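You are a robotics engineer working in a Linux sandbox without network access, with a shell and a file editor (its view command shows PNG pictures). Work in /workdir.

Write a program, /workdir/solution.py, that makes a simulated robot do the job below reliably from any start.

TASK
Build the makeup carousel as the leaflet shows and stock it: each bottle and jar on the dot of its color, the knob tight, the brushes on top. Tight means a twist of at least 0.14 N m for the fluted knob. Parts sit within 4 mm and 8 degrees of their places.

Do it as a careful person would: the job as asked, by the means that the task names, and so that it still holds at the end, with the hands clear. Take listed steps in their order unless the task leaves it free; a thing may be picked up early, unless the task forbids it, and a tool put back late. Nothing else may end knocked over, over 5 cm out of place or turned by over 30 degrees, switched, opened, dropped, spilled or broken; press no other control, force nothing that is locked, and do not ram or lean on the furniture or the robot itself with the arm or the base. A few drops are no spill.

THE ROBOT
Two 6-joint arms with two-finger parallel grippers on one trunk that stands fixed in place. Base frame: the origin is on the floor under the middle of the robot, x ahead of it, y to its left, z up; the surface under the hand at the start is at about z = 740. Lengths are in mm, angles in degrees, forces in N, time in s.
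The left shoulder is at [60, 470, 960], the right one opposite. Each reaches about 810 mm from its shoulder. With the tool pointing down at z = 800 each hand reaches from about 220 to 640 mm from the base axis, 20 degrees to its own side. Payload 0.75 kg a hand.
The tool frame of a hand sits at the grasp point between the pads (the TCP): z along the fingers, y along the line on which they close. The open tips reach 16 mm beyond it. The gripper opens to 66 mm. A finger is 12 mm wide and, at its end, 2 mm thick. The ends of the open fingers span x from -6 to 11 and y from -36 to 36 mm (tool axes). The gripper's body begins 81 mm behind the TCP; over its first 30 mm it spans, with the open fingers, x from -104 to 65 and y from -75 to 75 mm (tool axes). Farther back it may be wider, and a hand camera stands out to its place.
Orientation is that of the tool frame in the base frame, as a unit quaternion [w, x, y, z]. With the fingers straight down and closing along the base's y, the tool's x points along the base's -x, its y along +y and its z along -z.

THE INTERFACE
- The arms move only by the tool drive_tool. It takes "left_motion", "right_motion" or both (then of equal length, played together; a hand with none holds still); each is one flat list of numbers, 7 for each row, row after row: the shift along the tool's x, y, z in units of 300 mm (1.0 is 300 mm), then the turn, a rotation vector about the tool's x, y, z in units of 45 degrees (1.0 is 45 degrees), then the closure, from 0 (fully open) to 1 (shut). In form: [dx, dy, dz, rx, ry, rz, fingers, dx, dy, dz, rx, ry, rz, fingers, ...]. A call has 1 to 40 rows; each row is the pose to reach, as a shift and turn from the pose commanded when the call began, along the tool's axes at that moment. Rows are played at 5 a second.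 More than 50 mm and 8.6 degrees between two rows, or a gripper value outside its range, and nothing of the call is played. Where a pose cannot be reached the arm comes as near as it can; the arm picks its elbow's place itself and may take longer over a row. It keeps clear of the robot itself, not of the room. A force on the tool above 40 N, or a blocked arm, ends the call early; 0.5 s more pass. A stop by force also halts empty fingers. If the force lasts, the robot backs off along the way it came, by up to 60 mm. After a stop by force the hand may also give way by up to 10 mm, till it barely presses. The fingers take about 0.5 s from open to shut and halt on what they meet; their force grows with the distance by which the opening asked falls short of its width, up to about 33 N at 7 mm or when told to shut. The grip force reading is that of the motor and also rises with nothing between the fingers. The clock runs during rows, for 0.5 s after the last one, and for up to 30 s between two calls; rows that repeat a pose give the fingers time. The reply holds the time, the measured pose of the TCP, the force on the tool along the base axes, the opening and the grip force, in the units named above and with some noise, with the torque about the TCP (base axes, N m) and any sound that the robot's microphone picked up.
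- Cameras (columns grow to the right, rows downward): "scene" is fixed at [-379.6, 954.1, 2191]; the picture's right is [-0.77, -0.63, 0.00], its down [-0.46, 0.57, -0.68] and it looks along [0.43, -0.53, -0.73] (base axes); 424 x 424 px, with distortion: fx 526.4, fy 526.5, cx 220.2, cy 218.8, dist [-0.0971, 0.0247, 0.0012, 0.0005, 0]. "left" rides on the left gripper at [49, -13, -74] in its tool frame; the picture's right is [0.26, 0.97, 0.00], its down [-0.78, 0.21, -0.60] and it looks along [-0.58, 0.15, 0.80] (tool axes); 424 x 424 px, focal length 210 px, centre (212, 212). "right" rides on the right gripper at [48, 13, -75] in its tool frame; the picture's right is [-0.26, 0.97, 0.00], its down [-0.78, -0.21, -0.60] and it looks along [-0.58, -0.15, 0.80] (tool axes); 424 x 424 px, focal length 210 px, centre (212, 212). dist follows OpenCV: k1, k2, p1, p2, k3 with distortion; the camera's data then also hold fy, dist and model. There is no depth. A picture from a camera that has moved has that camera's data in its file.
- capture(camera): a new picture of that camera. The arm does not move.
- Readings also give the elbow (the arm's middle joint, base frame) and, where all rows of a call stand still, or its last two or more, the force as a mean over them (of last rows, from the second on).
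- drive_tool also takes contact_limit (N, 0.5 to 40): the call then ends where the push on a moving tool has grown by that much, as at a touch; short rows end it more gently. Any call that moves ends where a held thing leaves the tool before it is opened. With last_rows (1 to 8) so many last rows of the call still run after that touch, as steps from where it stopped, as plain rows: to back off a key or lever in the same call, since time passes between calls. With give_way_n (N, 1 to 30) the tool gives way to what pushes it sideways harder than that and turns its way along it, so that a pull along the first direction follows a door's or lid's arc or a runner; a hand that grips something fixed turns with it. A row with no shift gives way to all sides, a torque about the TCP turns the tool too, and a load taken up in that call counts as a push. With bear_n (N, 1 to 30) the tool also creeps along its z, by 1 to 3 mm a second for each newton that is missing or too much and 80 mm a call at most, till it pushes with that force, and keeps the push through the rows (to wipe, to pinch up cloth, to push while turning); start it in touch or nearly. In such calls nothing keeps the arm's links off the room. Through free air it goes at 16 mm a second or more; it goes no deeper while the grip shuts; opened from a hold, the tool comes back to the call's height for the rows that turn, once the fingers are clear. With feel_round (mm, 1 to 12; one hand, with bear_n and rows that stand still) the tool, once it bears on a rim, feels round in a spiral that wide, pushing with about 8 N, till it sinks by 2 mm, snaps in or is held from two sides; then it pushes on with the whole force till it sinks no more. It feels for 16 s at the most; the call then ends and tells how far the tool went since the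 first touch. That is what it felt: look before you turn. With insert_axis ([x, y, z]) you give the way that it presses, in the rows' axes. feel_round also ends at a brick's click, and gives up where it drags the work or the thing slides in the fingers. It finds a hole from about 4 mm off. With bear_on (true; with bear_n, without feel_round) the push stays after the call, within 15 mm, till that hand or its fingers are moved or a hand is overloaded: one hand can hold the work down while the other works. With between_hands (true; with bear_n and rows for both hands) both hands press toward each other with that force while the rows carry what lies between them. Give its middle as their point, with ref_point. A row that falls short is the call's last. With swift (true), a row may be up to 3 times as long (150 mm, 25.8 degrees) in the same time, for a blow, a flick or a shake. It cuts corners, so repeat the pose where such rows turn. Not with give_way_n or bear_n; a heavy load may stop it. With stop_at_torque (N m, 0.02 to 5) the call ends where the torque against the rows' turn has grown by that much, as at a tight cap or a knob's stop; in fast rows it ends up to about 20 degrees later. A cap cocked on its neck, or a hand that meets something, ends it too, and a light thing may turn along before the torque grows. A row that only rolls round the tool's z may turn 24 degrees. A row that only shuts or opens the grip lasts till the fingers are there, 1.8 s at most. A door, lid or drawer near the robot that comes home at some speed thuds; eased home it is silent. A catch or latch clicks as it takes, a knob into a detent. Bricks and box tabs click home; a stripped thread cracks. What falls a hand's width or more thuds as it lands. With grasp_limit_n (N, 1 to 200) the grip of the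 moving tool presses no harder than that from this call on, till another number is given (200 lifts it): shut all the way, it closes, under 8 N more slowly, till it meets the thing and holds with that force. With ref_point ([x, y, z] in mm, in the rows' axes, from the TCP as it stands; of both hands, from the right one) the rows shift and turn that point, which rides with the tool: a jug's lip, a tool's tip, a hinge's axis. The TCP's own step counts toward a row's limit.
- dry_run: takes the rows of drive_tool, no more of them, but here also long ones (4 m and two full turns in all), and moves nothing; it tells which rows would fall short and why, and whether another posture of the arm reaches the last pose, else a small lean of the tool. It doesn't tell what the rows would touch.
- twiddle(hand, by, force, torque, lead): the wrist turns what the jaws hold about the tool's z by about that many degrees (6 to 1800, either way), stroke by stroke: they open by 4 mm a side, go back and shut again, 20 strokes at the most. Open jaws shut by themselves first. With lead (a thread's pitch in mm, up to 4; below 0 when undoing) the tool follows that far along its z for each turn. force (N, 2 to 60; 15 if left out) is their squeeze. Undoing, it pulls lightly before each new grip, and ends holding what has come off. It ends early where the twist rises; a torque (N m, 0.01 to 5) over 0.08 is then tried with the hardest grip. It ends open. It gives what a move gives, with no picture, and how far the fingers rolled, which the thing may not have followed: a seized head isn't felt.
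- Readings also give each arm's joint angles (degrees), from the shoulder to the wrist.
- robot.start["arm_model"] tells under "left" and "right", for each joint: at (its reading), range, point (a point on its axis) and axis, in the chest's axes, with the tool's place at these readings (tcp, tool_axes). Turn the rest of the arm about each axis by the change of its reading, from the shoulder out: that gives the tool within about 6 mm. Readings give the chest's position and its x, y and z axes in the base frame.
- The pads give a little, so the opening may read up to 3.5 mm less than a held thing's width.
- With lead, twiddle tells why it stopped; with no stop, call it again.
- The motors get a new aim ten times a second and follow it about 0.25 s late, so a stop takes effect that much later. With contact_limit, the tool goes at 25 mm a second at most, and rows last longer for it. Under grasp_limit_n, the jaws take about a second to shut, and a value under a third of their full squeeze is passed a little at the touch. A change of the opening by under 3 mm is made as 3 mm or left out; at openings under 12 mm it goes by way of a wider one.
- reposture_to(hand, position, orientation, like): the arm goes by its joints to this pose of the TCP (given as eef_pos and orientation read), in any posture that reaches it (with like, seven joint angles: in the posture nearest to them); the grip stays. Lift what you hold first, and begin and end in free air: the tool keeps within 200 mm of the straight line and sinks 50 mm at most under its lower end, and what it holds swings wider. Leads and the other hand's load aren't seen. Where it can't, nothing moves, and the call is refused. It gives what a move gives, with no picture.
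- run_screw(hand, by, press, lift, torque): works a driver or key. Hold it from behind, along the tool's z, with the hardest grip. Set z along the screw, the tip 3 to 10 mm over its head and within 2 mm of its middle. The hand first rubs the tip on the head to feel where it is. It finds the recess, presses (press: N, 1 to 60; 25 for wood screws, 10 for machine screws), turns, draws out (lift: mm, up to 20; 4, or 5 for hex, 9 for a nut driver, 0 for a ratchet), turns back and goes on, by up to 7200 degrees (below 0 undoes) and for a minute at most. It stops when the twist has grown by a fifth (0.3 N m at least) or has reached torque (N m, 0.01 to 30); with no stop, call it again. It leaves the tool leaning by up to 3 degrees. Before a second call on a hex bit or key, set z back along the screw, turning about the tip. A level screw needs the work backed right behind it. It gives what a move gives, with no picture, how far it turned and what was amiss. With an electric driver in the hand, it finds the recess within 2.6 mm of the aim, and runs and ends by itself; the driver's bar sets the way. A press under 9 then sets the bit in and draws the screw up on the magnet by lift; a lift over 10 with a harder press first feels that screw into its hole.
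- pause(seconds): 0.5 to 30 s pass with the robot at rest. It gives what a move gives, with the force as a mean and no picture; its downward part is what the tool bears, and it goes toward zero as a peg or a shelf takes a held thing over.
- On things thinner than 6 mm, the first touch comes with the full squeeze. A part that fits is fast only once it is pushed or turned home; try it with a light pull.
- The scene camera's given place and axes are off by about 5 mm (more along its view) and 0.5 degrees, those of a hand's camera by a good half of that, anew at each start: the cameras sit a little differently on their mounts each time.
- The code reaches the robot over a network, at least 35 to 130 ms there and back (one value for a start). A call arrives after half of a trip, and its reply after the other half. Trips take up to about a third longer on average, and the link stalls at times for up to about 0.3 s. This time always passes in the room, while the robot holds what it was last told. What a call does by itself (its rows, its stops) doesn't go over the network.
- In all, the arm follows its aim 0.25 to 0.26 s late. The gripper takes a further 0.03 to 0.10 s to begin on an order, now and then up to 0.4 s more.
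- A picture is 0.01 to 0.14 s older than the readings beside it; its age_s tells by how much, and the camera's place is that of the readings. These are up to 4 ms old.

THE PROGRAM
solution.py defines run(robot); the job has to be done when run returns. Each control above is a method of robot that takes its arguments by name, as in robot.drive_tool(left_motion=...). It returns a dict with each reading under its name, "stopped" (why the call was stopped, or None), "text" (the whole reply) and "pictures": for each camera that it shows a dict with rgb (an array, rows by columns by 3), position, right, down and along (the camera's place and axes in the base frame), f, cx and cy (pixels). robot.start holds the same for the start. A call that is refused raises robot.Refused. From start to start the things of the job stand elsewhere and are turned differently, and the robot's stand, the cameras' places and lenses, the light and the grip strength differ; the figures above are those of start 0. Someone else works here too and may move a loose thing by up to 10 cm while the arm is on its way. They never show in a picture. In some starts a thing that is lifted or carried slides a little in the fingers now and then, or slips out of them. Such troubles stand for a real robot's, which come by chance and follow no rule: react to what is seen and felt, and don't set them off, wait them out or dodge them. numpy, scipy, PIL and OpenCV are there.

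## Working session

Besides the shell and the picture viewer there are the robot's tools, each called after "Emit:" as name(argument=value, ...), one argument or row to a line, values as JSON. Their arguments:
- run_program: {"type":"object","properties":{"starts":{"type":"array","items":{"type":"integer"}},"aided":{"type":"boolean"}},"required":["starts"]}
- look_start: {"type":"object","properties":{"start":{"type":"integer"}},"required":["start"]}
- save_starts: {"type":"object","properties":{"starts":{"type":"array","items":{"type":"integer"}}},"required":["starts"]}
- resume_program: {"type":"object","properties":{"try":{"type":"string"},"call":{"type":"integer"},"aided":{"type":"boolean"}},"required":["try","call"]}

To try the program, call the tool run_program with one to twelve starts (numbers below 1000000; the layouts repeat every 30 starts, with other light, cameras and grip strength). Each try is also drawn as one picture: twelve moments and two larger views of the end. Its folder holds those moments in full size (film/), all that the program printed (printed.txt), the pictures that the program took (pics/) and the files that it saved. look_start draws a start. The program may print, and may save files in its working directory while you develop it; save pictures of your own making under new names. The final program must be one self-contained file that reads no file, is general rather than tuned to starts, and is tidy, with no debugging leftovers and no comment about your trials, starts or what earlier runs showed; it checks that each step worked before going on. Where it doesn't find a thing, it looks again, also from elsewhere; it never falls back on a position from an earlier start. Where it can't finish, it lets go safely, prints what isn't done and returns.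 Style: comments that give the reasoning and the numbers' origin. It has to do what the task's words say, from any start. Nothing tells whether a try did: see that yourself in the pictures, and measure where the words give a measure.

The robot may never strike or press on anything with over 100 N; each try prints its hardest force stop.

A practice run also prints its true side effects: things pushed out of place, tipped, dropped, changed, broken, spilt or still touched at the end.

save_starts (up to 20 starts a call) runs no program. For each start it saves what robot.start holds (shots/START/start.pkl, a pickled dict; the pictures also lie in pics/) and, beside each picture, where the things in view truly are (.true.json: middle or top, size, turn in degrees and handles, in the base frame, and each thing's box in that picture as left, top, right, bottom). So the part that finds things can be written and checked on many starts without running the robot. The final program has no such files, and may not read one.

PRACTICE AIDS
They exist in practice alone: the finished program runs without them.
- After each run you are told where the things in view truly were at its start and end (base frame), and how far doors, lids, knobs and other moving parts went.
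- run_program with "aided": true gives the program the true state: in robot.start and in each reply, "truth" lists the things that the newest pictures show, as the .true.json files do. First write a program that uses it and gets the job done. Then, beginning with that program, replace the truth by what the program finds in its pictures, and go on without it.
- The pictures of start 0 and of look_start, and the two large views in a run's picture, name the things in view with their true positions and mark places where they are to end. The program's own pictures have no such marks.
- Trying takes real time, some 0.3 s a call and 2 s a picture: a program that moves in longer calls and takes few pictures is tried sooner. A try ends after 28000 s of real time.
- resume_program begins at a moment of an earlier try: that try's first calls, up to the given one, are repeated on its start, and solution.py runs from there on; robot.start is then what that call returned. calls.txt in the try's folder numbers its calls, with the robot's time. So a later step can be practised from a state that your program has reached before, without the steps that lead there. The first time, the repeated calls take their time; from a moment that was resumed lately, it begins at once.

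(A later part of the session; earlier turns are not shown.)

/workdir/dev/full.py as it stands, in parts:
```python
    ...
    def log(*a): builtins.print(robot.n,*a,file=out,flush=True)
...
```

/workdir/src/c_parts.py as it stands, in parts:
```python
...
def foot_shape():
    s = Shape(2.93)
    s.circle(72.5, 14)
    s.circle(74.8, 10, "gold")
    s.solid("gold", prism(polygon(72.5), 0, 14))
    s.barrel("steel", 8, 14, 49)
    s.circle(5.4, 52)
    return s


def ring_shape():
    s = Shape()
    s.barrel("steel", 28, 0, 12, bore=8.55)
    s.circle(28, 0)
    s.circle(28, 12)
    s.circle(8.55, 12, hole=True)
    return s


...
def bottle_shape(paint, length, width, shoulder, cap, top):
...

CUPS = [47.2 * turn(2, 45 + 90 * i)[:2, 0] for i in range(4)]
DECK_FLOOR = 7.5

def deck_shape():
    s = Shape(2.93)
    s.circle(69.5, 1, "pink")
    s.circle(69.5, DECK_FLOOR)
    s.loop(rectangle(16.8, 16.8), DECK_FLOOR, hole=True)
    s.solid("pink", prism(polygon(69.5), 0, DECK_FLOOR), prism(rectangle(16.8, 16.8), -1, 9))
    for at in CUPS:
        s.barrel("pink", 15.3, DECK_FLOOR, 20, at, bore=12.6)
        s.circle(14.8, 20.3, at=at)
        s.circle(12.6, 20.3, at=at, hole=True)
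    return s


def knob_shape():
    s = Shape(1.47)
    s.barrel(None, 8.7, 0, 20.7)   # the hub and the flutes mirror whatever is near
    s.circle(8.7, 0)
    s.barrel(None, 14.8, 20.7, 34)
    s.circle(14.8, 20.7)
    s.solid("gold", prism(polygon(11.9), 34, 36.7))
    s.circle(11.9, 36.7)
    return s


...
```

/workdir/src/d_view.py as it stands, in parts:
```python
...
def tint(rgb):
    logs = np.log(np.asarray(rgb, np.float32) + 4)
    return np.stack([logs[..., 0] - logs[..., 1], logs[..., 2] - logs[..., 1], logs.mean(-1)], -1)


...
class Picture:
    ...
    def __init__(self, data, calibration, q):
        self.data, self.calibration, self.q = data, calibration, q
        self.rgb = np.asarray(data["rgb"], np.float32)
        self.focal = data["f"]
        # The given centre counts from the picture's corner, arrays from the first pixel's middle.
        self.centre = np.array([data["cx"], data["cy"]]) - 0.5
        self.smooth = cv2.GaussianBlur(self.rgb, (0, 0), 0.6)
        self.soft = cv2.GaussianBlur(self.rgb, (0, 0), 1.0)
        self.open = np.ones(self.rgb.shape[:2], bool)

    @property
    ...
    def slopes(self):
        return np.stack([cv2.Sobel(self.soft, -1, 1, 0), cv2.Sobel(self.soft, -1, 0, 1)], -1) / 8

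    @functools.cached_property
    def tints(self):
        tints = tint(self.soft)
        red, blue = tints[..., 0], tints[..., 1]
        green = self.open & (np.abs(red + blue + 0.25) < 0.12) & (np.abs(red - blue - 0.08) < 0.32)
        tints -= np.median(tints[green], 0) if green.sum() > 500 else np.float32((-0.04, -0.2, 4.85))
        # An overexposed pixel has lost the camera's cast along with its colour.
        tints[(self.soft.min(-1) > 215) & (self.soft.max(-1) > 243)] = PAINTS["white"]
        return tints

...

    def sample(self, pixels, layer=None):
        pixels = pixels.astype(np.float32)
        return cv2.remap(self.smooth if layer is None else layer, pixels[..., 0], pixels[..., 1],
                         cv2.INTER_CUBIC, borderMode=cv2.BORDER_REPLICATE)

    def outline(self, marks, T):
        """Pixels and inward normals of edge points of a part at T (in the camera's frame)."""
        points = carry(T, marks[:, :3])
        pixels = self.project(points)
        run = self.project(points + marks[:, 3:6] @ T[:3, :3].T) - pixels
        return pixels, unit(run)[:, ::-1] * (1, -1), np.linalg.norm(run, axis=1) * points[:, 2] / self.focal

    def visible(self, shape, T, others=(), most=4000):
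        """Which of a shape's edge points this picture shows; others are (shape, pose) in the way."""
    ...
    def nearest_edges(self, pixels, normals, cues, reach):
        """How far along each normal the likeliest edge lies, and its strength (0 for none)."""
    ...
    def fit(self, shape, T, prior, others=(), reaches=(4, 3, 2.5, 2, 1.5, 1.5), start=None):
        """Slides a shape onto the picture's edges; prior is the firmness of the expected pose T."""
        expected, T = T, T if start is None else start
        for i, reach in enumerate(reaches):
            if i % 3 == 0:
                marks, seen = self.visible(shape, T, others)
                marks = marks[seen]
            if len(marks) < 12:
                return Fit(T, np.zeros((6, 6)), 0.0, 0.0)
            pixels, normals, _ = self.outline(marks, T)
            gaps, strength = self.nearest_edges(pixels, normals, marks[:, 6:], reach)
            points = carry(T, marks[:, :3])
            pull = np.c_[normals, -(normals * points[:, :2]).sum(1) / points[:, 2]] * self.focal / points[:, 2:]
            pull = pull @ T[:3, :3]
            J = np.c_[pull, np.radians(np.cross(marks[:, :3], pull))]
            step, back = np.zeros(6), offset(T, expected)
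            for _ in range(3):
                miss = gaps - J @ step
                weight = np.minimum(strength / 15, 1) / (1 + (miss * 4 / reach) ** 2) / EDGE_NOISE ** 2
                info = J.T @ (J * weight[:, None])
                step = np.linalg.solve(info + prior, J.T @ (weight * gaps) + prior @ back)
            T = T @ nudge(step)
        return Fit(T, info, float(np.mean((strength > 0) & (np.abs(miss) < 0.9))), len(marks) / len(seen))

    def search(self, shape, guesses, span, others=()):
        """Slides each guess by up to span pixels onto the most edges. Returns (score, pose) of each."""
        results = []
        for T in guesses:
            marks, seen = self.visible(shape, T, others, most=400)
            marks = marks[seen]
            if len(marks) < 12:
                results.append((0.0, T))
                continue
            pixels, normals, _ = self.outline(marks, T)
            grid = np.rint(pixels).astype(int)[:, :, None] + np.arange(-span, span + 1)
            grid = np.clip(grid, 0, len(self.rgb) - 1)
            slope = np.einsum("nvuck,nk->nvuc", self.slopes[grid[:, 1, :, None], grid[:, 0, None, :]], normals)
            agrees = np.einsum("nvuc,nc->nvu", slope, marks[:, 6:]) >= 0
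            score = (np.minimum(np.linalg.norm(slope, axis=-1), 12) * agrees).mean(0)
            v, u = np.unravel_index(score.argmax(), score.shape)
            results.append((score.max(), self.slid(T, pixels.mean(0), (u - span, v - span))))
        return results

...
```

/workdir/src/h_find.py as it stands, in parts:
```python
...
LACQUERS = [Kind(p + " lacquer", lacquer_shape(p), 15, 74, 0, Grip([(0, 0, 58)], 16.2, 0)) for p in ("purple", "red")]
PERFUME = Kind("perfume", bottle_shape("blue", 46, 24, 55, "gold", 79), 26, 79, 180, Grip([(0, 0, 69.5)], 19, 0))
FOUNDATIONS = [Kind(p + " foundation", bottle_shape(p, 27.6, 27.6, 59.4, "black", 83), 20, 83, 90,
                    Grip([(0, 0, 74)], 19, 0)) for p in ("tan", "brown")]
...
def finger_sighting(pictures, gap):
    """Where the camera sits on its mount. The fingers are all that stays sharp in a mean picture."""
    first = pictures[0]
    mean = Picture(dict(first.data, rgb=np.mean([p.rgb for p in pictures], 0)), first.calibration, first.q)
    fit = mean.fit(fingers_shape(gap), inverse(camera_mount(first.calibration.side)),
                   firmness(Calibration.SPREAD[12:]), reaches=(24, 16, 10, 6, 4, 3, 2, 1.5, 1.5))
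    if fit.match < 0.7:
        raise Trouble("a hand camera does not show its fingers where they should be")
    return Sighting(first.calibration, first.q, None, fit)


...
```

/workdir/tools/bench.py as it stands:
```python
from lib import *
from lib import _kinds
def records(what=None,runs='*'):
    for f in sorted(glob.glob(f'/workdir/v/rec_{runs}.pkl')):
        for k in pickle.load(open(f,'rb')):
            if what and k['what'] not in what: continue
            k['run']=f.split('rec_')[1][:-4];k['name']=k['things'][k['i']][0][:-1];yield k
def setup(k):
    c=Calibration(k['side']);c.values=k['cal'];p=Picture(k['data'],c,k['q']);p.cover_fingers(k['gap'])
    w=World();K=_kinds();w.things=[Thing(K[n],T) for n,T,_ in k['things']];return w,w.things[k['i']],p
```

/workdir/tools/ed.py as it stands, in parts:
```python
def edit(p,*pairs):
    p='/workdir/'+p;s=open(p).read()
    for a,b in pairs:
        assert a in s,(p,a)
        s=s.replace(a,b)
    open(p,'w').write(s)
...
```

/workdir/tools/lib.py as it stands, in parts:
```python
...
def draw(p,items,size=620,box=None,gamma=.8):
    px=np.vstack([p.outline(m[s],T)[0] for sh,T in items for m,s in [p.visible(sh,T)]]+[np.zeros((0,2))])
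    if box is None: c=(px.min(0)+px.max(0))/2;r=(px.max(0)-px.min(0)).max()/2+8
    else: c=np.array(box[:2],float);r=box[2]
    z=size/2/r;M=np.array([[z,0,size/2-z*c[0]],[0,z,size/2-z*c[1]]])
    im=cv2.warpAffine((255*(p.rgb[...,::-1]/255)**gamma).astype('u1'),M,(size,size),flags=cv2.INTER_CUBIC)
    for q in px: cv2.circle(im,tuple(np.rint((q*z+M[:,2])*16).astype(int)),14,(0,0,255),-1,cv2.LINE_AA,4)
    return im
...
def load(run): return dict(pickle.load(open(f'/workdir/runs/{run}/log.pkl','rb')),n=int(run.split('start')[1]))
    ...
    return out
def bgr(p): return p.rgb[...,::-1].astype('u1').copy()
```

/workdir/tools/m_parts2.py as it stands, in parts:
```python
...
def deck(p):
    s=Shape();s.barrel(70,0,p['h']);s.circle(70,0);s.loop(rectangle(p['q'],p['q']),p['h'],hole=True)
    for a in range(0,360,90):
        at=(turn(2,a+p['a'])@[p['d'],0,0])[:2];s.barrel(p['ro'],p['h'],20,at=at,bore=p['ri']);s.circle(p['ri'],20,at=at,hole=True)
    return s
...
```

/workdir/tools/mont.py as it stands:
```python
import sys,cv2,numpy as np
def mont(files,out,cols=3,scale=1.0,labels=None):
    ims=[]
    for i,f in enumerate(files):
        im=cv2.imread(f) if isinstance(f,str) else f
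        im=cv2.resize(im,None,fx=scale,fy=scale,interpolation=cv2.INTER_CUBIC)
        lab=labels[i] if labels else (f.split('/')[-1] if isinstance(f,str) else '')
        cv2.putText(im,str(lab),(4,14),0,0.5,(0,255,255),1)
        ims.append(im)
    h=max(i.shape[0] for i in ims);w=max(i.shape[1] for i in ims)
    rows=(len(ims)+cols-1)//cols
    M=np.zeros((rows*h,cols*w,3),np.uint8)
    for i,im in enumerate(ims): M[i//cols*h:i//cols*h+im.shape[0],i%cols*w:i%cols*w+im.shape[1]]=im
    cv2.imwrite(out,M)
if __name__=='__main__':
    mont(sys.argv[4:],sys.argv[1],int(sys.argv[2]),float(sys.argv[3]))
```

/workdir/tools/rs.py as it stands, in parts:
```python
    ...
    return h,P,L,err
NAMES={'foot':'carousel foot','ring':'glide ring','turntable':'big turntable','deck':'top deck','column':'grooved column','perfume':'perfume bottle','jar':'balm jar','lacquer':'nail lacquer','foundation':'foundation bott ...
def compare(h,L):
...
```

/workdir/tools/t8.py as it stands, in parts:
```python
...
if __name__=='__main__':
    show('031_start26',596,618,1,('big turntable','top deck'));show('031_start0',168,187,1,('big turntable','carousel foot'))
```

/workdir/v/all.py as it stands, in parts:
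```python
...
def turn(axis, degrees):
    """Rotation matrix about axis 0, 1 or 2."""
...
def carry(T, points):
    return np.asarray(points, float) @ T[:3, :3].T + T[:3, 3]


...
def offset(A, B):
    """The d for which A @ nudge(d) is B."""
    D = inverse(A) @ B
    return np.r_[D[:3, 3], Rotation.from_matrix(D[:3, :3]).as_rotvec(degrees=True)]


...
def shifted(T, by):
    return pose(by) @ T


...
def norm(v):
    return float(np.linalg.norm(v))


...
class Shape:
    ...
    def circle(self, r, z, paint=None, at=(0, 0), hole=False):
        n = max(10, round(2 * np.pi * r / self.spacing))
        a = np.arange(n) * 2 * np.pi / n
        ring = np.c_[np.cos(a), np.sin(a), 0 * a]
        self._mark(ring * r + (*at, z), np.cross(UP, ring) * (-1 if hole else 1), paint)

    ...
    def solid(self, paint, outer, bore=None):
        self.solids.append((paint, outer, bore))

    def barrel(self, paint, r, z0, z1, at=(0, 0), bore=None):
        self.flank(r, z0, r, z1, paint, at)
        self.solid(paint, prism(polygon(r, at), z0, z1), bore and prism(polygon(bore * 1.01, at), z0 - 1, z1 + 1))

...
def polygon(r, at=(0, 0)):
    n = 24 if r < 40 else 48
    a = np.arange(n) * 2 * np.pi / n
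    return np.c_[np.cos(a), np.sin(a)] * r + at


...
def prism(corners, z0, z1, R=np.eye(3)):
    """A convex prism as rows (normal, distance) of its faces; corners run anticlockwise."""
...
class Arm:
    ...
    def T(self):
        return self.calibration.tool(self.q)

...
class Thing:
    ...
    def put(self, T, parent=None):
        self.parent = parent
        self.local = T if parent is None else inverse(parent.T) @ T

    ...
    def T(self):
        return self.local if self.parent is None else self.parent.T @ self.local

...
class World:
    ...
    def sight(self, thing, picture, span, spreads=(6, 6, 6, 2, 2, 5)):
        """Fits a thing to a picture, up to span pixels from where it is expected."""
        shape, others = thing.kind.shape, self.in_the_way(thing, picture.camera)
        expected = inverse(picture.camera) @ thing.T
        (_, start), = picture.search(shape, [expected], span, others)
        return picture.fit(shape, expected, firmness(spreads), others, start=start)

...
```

```bash
cd /workdir/tools; cat > t9.py <<'E'
from lib import *
L=load('031_start26');last=None
for i,(n,kw,r) in enumerate(L['log']):
    if i<270: continue
    j=[(t['centre'][2],t['tilt']) for t in r.get('truth') or [] if t['name']=='balm jar' and norm(np.subtract(t['centre'][:2],(326,-56)))<100]
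    if len(j)==2 and j!=last and min(x[0] for x in j)>780: print(i,j,end='; ');last=j
E
python3 t9.py | sed 's/\.0\b//g;s/  */ /g'; echo; awk '$1>=275 && $1<=312' ../runs/031_start26/log.txt | cut -c1-110; cat > t9.py <<'E'
import re,glob,numpy as np,collections
R=collections.defaultdict(list)
for d in sorted(glob.glob('/workdir/runs/031_*')):
    name=None;pk=[];lo=[]
    for l in open(d+'/log.txt'):
        w=l.split()
        if len(w)<2: continue
        nums=[float(x) for x in re.findall(r'-?\d+\.\d*',l)]
        if w[1]=='plan': name=[x for x in w[2:4] if x not in('left','right')][-1];pk=[];lo=[]
        if w[1]=='peck': pk.append(round(nums[2]))
        if w[1]=='lowered': lo.append(round(nums[2]))
        if w[1]=='after': R[name].append('%s>%s'%(','.join(map(str,pk)),','.join(map(str,lo[-3:] if name=='divider' else lo))))
for n,v in R.items(): print(n,' | '.join(v))
E
python3 t9.py
```

```text
273 [(832, 1), (791, 0)]; 274 [(831, 1), (791, 0)]; 276 [(809, 2), (791, 0)]; 277 [(808, 2), (791, 0)]; 280 [(796, 2), (791, 0)]; 282 [(796, 17), (791, 0)]; 283 [(796, 16), (791, 0)]; 304 [(795, 17), (790, 1)]; 305 [(795, 16), (790, 1)]; 329 [(795, 17), (791, 1)]; 330 [(796, 16), (791, 0)]; 515 [(796, 15), (791, 0)]; 537 [(795, 15), (791, 0)]; 603 [(791, 0), (791, 0)]; 
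275 held [ 1.22  0.08  0.04 -0.03  2.57  0.01] 0.77 0.52
275 spot turntable [ 0.07 -0.2  -0.21 -0.12] 0.83 0.19
281 held [-0.3  -0.13  0.21  0.   -1.01 -0.07] 0.61 0.52
281 slid? [ -3.59  -1.4    4.62   2.16 -18.87   0.99] 0.77 0.49
281 spot turntable [-0.05  0.21 -0.03  0.77] 0.72 0.16
281 peck [-11.38   8.82   0.51  10.27  15.71  -1.72] [0.1, -0.6, 2.8]
282 lowered -2 [-1.56 -0.19 -3.08  0.25  0.42  0.17] [11.3, 10.6, -5.8]
285 spot turntable [-0.48 -0.01 -0.77  6.31] 0.86 0.32
285 after [-0.93 -0.3  -1.74  0.21 -0.6  -0.  ] 0.48 0.28
285 MARK teal jar1 1787
285 plan purple lacquer right 0.0 0
289 spot purple lacquer [ 0.08 -0.31 -0.02  0.03] 0.95 0.77
291 spot purple lacquer [-0.07 -0.09  0.02 -0.02] 0.94 0.77
295 grip 16.0 [ 0.32  0.1   0.06  0.15 -0.09 -0.19]
298 held [-0.35 -0.11 -0.22 -0.15  0.45  0.02] 0.92 0.55
298 spot turntable [ 0.43  0.11 -0.04  0.17] 0.74 0.31
303 held [ 0.02 -0.03 -0.02 -0.01  0.32  0.01] 0.95 0.55
303 spot turntable [-0.44  0.04 -0.17  0.05] 0.7 0.23
303 peck [-0.82  0.44  4.23  0.16  0.35  0.08] [0.2, 0.0, 3.3]
304 lowered -2 [ 1.18 -0.16 -1.26  0.07 -0.28 -0.02] [0.0, 0.7, 3.6]
307 spot turntable [-0.16 -0.57 -0.28  0.78] 0.73 0.3
307 after [ 0.71 -0.24 -2.03 -0.35  1.24  0.01] 0.93 0.67
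307 MARK purple lacquer1 1834
307 plan red lacquer left 0.9 36
ring 32>14,-2 | 31>13,0 | 30>14,1 | 32>14,0 | 31>14,-1 | 36,34,35,32>16,2,2,2,2 | 29>10,0 | 31>14,-1 | 31>13,-1 | 29>11,0 | 31>14,-1
turntable 20>19,13,13,12 | 24,19>1 | 24,24,25,24,25,26,24,24,24,20>6,2,2,2 | 20>4,1 | 22,21>7,5,2,2 | 13>2,2,2,2 | 24,22>20,19,12,11 | 18>1 | 20>4,-1 | 20>4,1 | 22,21>6,2,0
jar 7,5>-1 | 5>1 | 10,5>0 | 6>-1 | 2>1 | 4>-2 | 3>-3 | 3>-2 | 13,12,13,13,11,13,10,4>2,1 | 5>1 | 4>-1 | 4>-1 | 7,5>0 | 1>-3 | 3>-2 | 5>-1 | 5>0 | 4>0 | 7,8,5>0 | 5>0
lacquer 4>-1 | 5>-1 | 2>-1 | 3>-1 | 3>1 | 5>0 | 3>-1 | 4>1 | 4>0 | 3>0 | 4>-2 | 4>-1 | 4>-1 | 6>1 | 4>0 | 2>-1 | 4>0 | 2>-1 | 5>-1 | 4>-1
perfume 4>-1 | 13,7>0 | 4>0 | 4>-1 | 3>2,2,2,1 | 6>0 | 5>-1 | 2>-2 | 3>1 | 4>3,2,3,3
foundation 4>0 | 11,5>-1 | 5>1 | 4>0 | 2>0 | 4>0 | 3>-2 | 8,8,8,6>5,5,6,4 | 3>1 | 3>2,2,2,1 | 3>0 | 13,11,11,11,10,11,12,12,13,7,11,13,7,12,9,10,14,9,11,9,5>2,0 | 3>-1 | 3>-2 | 8,8,4>-2 | 3>-2 | 3>1 | 6>2,1 | 5>-1 | 3>-2
column 28>26,16,1 | 25>7,1 | 26>8,1 | 25>9,0 | 31,28>10,2,2,2,1 | 28>11,4,4,4,4 | 28>12,1 | 20>3,0 | 31,31,27>9,1 | 26>9,0
divider 96>28,11,0 | 94>24,7,1 | 93>24,7,-2 | 94>22,4,-2 | 94>35,15,0 | 93>4,3,3 | 88>24,6,-2 | 90>2,2,2 | 94>2,2,2 | 95>4,3,2 | 94>29,14,-1 | 91>20,2,-2 | 92>23,6,-1 | 100,93>22,5,0 | 99,94>22,4,-1 | 93>21,2,-2 | 96>27,10,-1 | 93>23,5,-1 | 94>27,9,1 | 93>20,2,-2 | 94>26,8,-3 | 94>26,8,1 | 103,91>31,12,1 | 91>24,8,-1 | 93>2,2,2 | 93>19,2,-3 | 94>25,9,-1
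deck -1>0 | 2>2,2,1 | -1>-1 | -1>-1 | 0>-2
knob 2>0 | 2>2,2,2,2 | 1>0 | 1>-1 | 2>-1
brush 7>2,0 | 1>-1 | 6>-1 | 11,5>0 | 2>-1 | 2>-3 | 3>-2 | 5>-1 | 2>-3 | 6>-1 | 4>-2 | 10,4>-2
```

```bash
cd /workdir; cat tools/ed.py; cp -r src v/src_031
cat > tools/p.py <<'E'
from ed import *
edit('/workdir/src/c_parts.py',
('''    s.circle(72.5, 14)
    s.circle(74.8, 10, "gold")
''','''    s.circle(72.5, 14)
'''),
('''    s.barrel("steel", 28, 0, 12, bore=8.55)
    s.circle(28, 0)
    s.circle(28, 12)
''','''    s.barrel("steel", 28, 1, 12, bore=8.55)
    s.circle(28, 1)
    s.circle(28, 12)
'''),
('''CUPS = [47.2 * turn(2, 45 + 90 * i)[:2, 0] for i in range(4)]
DECK_FLOOR = 7.5''','''CUPS = [48.3 * turn(2, 45 + 90 * i)[:2, 0] for i in range(4)]
DECK_FLOOR = 6.9'''),
('''    s.circle(69.5, 1, "pink")
''','''    s.circle(69, 1, "pink")
'''),
('''        s.barrel("pink", 15.3, DECK_FLOOR, 20, at, bore=12.6)
        s.circle(14.8, 20.3, at=at)
        s.circle(12.6, 20.3, at=at, hole=True)''','''        s.barrel("pink", 15.7, DECK_FLOOR, 19.2, at, bore=12.4)
        s.circle(15.4, 20.7, at=at)
        s.circle(12.4, 19.9, at=at, hole=True)'''),
('''    s.barrel(None, 8.7, 0, 20.7)   # the hub and the flutes mirror whatever is near
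    s.circle(8.7, 0)
    s.barrel(None, 14.8, 20.7, 34)
    s.circle(14.8, 20.7)
    s.solid("gold", prism(polygon(11.9), 34, 36.7))
    s.circle(11.9, 36.7)''','''    s.barrel(None, 8.7, 0, 20)   # the hub and the flutes mirror whatever is near
    s.circle(8.7, 0)
    s.barrel(None, 14.7, 20, 34)
    s.circle(14.4, 20)
    s.solid("gold", prism(polygon(11.9), 34, 37))
    s.circle(11.9, 37)'''))
edit('/workdir/src/h_find.py',
('bottle_shape("blue", 46, 24, 55, "gold", 79)','bottle_shape("blue", 45, 23.4, 56, "gold", 79)'),
('bottle_shape(p, 27.6, 27.6, 59.4, "black", 83)','bottle_shape(p, 27.3, 27.3, 59.4, "black", 83)'))
edit('/workdir/src/d_view.py',
('''        self.rgb = np.asarray(data["rgb"], np.float32)
        self.focal''','''        self.focal'''),
('''        self.smooth = cv2.GaussianBlur(self.rgb, (0, 0), 0.6)
        self.soft = cv2.GaussianBlur(self.rgb, (0, 0), 1.0)
        self.open = np.ones(self.rgb.shape[:2], bool)
''','''        self.smooth = self.blurred(0.6)
        self.open = np.ones(self.smooth.shape[:2], bool)

    def blurred(self, by):
        return cv2.GaussianBlur(np.asarray(self.data["rgb"], np.float32), (0, 0), by)
'''),
('''        return np.stack([cv2.Sobel(self.soft, -1, 1, 0), cv2.Sobel(self.soft, -1, 0, 1)], -1) / 8
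''','''        soft = self.blurred(1.0)
        return (np.stack([cv2.Sobel(soft, -1, 1, 0), cv2.Sobel(soft, -1, 0, 1)], -1) / 8).astype(np.float16)
'''),
('''        tints = tint(self.soft)
''','''        soft = self.blurred(1.0)
        tints = tint(soft)
'''),
('(self.soft.min(-1) > 215) & (self.soft.max(-1) > 243)','(soft.min(-1) > 215) & (soft.max(-1) > 243)'),
('''    def sample(self, pixels, layer=None):
        pixels = pixels.astype(np.float32)
        return cv2.remap(self.smooth if layer is None else layer, pixels[..., 0], pixels[..., 1],
                         cv2.INTER_CUBIC, borderMode=cv2.BORDER_REPLICATE)''','''    def sample(self, pixels):
        pixels = pixels.astype(np.float32)
        return cv2.remap(self.smooth, pixels[..., 0], pixels[..., 1], cv2.INTER_CUBIC, borderMode=cv2.BORDER_REPLICATE)'''),
('len(self.rgb) - 1','len(self.open) - 1'),
('''            gaps, strength = self.nearest_edges(pixels, normals, marks[:, 6:], reach)
            points = carry(T, marks[:, :3])
''','''            points = carry(T, marks[:, :3])
            # Close up, the shapes' own errors of about 0.6 mm are more than a pixel.
            slack = np.clip(0.6 * self.focal / points[:, 2], 0.9, 1.8)
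            reach = max(reach, np.median(slack) + 0.6)
            gaps, strength = self.nearest_edges(pixels, normals, marks[:, 6:], reach)
'''),
('(np.abs(miss) < 0.9)','(np.abs(miss) < slack)'))
edit('/workdir/src/h_find.py',('np.mean([p.rgb for p in pictures], 0)','np.mean([p.data["rgb"] for p in pictures], 0)'))
edit('/workdir/tools/lib.py',("(p.rgb[...,::-1]/255)","(np.asarray(p.data['rgb'])[...,::-1]/255)"),("p.rgb[...,::-1].astype('u1')","np.asarray(p.data['rgb'])[...,::-1].astype('u1')"))
E
cd tools; python3 p.py; cat > t8.py <<'E'
from bench import *
M=collections.defaultdict(list);W=collections.defaultdict(list);rs=np.random.RandomState(0)
for k in records(['spot']):
    w,t,p=setup(k);n=t.name.split()[-1]
    if n=='turntable' and k['call']%3: continue
    f=w.sight(t,p,k['span'],(6,6,.15,.1,.1,4));M[n].append((f.match,k['run'][9:],k['call']))
    if t.T[2,3]<745:
        a=rs.uniform(0,360);t.put(shifted(t.T,turn(2,a)[:,0]*rs.uniform(15,50)));g=w.sight(t,p,k['span'],(6,6,.15,.1,.1,4))
        if norm(offset(f.T,g.T)[:2])>5: W[n].append(g.match)
for n,v in M.items(): v.sort();print(n,len(v),'med %.2f'%v[len(v)//2][0],[('%.2f'%a,b,c) for a,b,c in v[:4]],'wrong',np.round(sorted(W[n])[-3:],2))
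E
OMP_NUM_THREADS=1 python3 t8.py
```

```text
def edit(p,*pairs):
    p='/workdir/'+p;s=open(p).read()
    for a,b in pairs:
        assert a in s,(p,a)
        s=s.replace(a,b)
    open(p,'w').write(s)
def between(p,a,b,new):
    p='/workdir/'+p;s=open(p).read();i=s.index(a);j=s.index(b,i+1) if b else len(s);open(p,'w').write(s[:i]+new+s[j:])
jar 40 med 0.87 [('0.07', '0', 194), ('0.68', '2', 264), ('0.70', '26', 263), ('0.72', '26', 243)] wrong [0.26 0.27 0.34]
column 18 med 0.82 [('0.67', '0', 74), ('0.68', '0', 376), ('0.73', '0', 72), ('0.73', '0', 378)] wrong [0.52 0.56 0.61]
knob 18 med 0.89 [('0.68', '2', 606), ('0.80', '0', 541), ('0.81', '4', 526), ('0.85', '8', 132)] wrong [0.33 0.43 0.44]
foot 103 med 0.70 [('0.00', '0', 170), ('0.00', '0', 176), ('0.00', '0', 187), ('0.00', '12', 206)] wrong [0.3  0.36 0.46]
ring 34 med 0.88 [('0.01', '26', 145), ('0.58', '26', 92), ('0.59', '26', 98), ('0.59', '24', 126)] wrong [0.37 0.37 0.39]
turntable 104 med 0.72 [('0.18', '12', 270), ('0.36', '2', 273), ('0.43', '2', 279), ('0.43', '26', 228)] wrong [0.19 0.2  0.2 ]
lacquer 41 med 0.92 [('0.76', '8', 348), ('0.82', '2', 287), ('0.86', '26', 315), ('0.86', '8', 350)] wrong [0.36 0.38 0.46]
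perfume 18 med 0.82 [('0.64', '4', 284), ('0.74', '8', 54), ('0.75', '2', 335), ('0.78', '4', 282)] wrong [0.36 0.36 0.39]
foundation 33 med 0.85 [('0.55', '4', 338), ('0.65', '2', 388), ('0.67', '4', 336), ('0.68', '12', 391)] wrong [0.35 0.36 0.43]
rack 50 med 0.89 [('0.64', '2', 490), ('0.64', '26', 436), ('0.67', '24', 555), ('0.68', '2', 488)] wrong [0.67 0.71 0.82]
deck 116 med 0.63 [('0.37', '26', 607), ('0.39', '2', 664), ('0.45', '2', 623), ('0.45', '24', 656)] wrong [0.31 0.33 0.45]
brush 24 med 0.89 [('0.68', '8', 850), ('0.69', '0', 760), ('0.79', '0', 733), ('0.82', '26', 786)] wrong [0.25 0.26 0.28]Traceback (most recent call last):
  File "/workdir/tools/p.py", line 2, in <module>
    edit('/workdir/src/c_parts.py',
    ~~~~^^^^^^^^^^^^^^^^^^^^^^^^^^^
    ('''    s.circle(72.5, 14)
    ^^^^^^^^^^^^^^^^^^^^^^^^^^
    ...<30 lines>...
        s.solid("gold", prism(polygon(11.9), 34, 37))
        ^^^^^^^^^^^^^^^^^^^^^^^^^^^^^^^^^^^^^^^^^^^^^
        s.circle(11.9, 37)'''))
        ^^^^^^^^^^^^^^^^^^^^^^^
  File "/workdir/tools/ed.py", line 2, in edit
    p='/workdir/'+p;s=open(p).read()
                      ~~~~^^^
FileNotFoundError: [Errno 2] No such file or directory: '/workdir//workdir/src/c_parts.py'
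```

```bash
cd /workdir; ls; wc -l src/*.py dev/*.py; cat tools/p.py; cat tools/ed.py; cat tools/build.py
```

```text
dev
pics
runs
shots
solution.py
src
start0
tools
v
   101 src/a_head.py
   133 src/b_shape.py
   202 src/c_parts.py
   193 src/d_view.py
    87 src/e_kin.py
    88 src/f_cal.py
   169 src/g_arm.py
   170 src/h_find.py
   198 src/i_world.py
   234 src/j_plan.py
   243 src/k_hands.py
   243 src/l_job.py
    54 dev/e1.py
    16 dev/e2.py
    25 dev/e3.py
    22 dev/e4.py
    22 dev/e5.py
    29 dev/e6.py
    28 dev/e7.py
    34 dev/e8.py
    16 dev/full.py
    71 dev/knob.py
    29 dev/spy.py
    13 dev/survey.py
     7 dev/sv.py
  2427 total
from ed import *
edit('/workdir/src/c_parts.py',
('''    s.circle(72.5, 14)
    s.circle(74.8, 10, "gold")
''','''    s.circle(72.5, 14)
'''),
('''    s.barrel("steel", 28, 0, 12, bore=8.55)
    s.circle(28, 0)
    s.circle(28, 12)
''','''    s.barrel("steel", 28, 1, 12, bore=8.55)
    s.circle(28, 1)
    s.circle(28, 12)
'''),
('''CUPS = [47.2 * turn(2, 45 + 90 * i)[:2, 0] for i in range(4)]
DECK_FLOOR = 7.5''','''CUPS = [48.3 * turn(2, 45 + 90 * i)[:2, 0] for i in range(4)]
DECK_FLOOR = 6.9'''),
('''    s.circle(69.5, 1, "pink")
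''','''    s.circle(69, 1, "pink")
'''),
('''        s.barrel("pink", 15.3, DECK_FLOOR, 20, at, bore=12.6)
        s.circle(14.8, 20.3, at=at)
        s.circle(12.6, 20.3, at=at, hole=True)''','''        s.barrel("pink", 15.7, DECK_FLOOR, 19.2, at, bore=12.4)
        s.circle(15.4, 20.7, at=at)
        s.circle(12.4, 19.9, at=at, hole=True)'''),
('''    s.barrel(None, 8.7, 0, 20.7)   # the hub and the flutes mirror whatever is near
    s.circle(8.7, 0)
    s.barrel(None, 14.8, 20.7, 34)
    s.circle(14.8, 20.7)
    s.solid("gold", prism(polygon(11.9), 34, 36.7))
    s.circle(11.9, 36.7)''','''    s.barrel(None, 8.7, 0, 20)   # the hub and the flutes mirror whatever is near
    s.circle(8.7, 0)
    s.barrel(None, 14.7, 20, 34)
    s.circle(14.4, 20)
    s.solid("gold", prism(polygon(11.9), 34, 37))
    s.circle(11.9, 37)'''))
edit('/workdir/src/h_find.py',
('bottle_shape("blue", 46, 24, 55, "gold", 79)','bottle_shape("blue", 45, 23.4, 56, "gold", 79)'),
('bottle_shape(p, 27.6, 27.6, 59.4, "black", 83)','bottle_shape(p, 27.3, 27.3, 59.4, "black", 83)'))
edit('/workdir/src/d_view.py',
('''        self.rgb = np.asarray(data["rgb"], np.float32)
        self.focal''','''        self.focal'''),
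('''        self.smooth = cv2.GaussianBlur(self.rgb, (0, 0), 0.6)
        self.soft = cv2.GaussianBlur(self.rgb, (0, 0), 1.0)
        self.open = np.ones(self.rgb.shape[:2], bool)
''','''        self.smooth = self.blurred(0.6)
        self.open = np.ones(self.smooth.shape[:2], bool)

    def blurred(self, by):
        return cv2.GaussianBlur(np.asarray(self.data["rgb"], np.float32), (0, 0), by)
'''),
('''        return np.stack([cv2.Sobel(self.soft, -1, 1, 0), cv2.Sobel(self.soft, -1, 0, 1)], -1) / 8
''','''        soft = self.blurred(1.0)
        return (np.stack([cv2.Sobel(soft, -1, 1, 0), cv2.Sobel(soft, -1, 0, 1)], -1) / 8).astype(np.float16)
'''),
('''        tints = tint(self.soft)
''','''        soft = self.blurred(1.0)
        tints = tint(soft)
'''),
('(self.soft.min(-1) > 215) & (self.soft.max(-1) > 243)','(soft.min(-1) > 215) & (soft.max(-1) > 243)'),
('''    def sample(self, pixels, layer=None):
        pixels = pixels.astype(np.float32)
        return cv2.remap(self.smooth if layer is None else layer, pixels[..., 0], pixels[..., 1],
                         cv2.INTER_CUBIC, borderMode=cv2.BORDER_REPLICATE)''','''    def sample(self, pixels):
        pixels = pixels.astype(np.float32)
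        return cv2.remap(self.smooth, pixels[..., 0], pixels[..., 1], cv2.INTER_CUBIC, borderMode=cv2.BORDER_REPLICATE)'''),
('len(self.rgb) - 1','len(self.open) - 1'),
('''            gaps, strength = self.nearest_edges(pixels, normals, marks[:, 6:], reach)
            points = carry(T, marks[:, :3])
''','''            points = carry(T, marks[:, :3])
            # Close up, the shapes' own errors of about 0.6 mm are more than a pixel.
            slack = np.clip(0.6 * self.focal / points[:, 2], 0.9, 1.8)
            reach = max(reach, np.median(slack) + 0.6)
            gaps, strength = self.nearest_edges(pixels, normals, marks[:, 6:], reach)
'''),
('(np.abs(miss) < 0.9)','(np.abs(miss) < slack)'))
edit('/workdir/src/h_find.py',('np.mean([p.rgb for p in pictures], 0)','np.mean([p.data["rgb"] for p in pictures], 0)'))
edit('/workdir/tools/lib.py',("(p.rgb[...,::-1]/255)","(np.asarray(p.data['rgb'])[...,::-1]/255)"),("p.rgb[...,::-1].astype('u1')","np.asarray(p.data['rgb'])[...,::-1].astype('u1')"))
def edit(p,*pairs):
    p='/workdir/'+p;s=open(p).read()
    for a,b in pairs:
        assert a in s,(p,a)
        s=s.replace(a,b)
    open(p,'w').write(s)
def between(p,a,b,new):
    p='/workdir/'+p;s=open(p).read();i=s.index(a);j=s.index(b,i+1) if b else len(s);open(p,'w').write(s[:i]+new+s[j:])
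import sys,glob
src=''.join(open(f).read() for f in sorted(glob.glob('/workdir/src/*.py')))
for f in sys.argv[1:]: src+='\n\n'+open('/workdir/dev/spy.py').read()+'\n\n'+open(f'/workdir/dev/{f}.py').read()
open('/workdir/solution.py','w').write(src);compile(src,'solution.py','exec');print(len(src.splitlines()),'lines')
```

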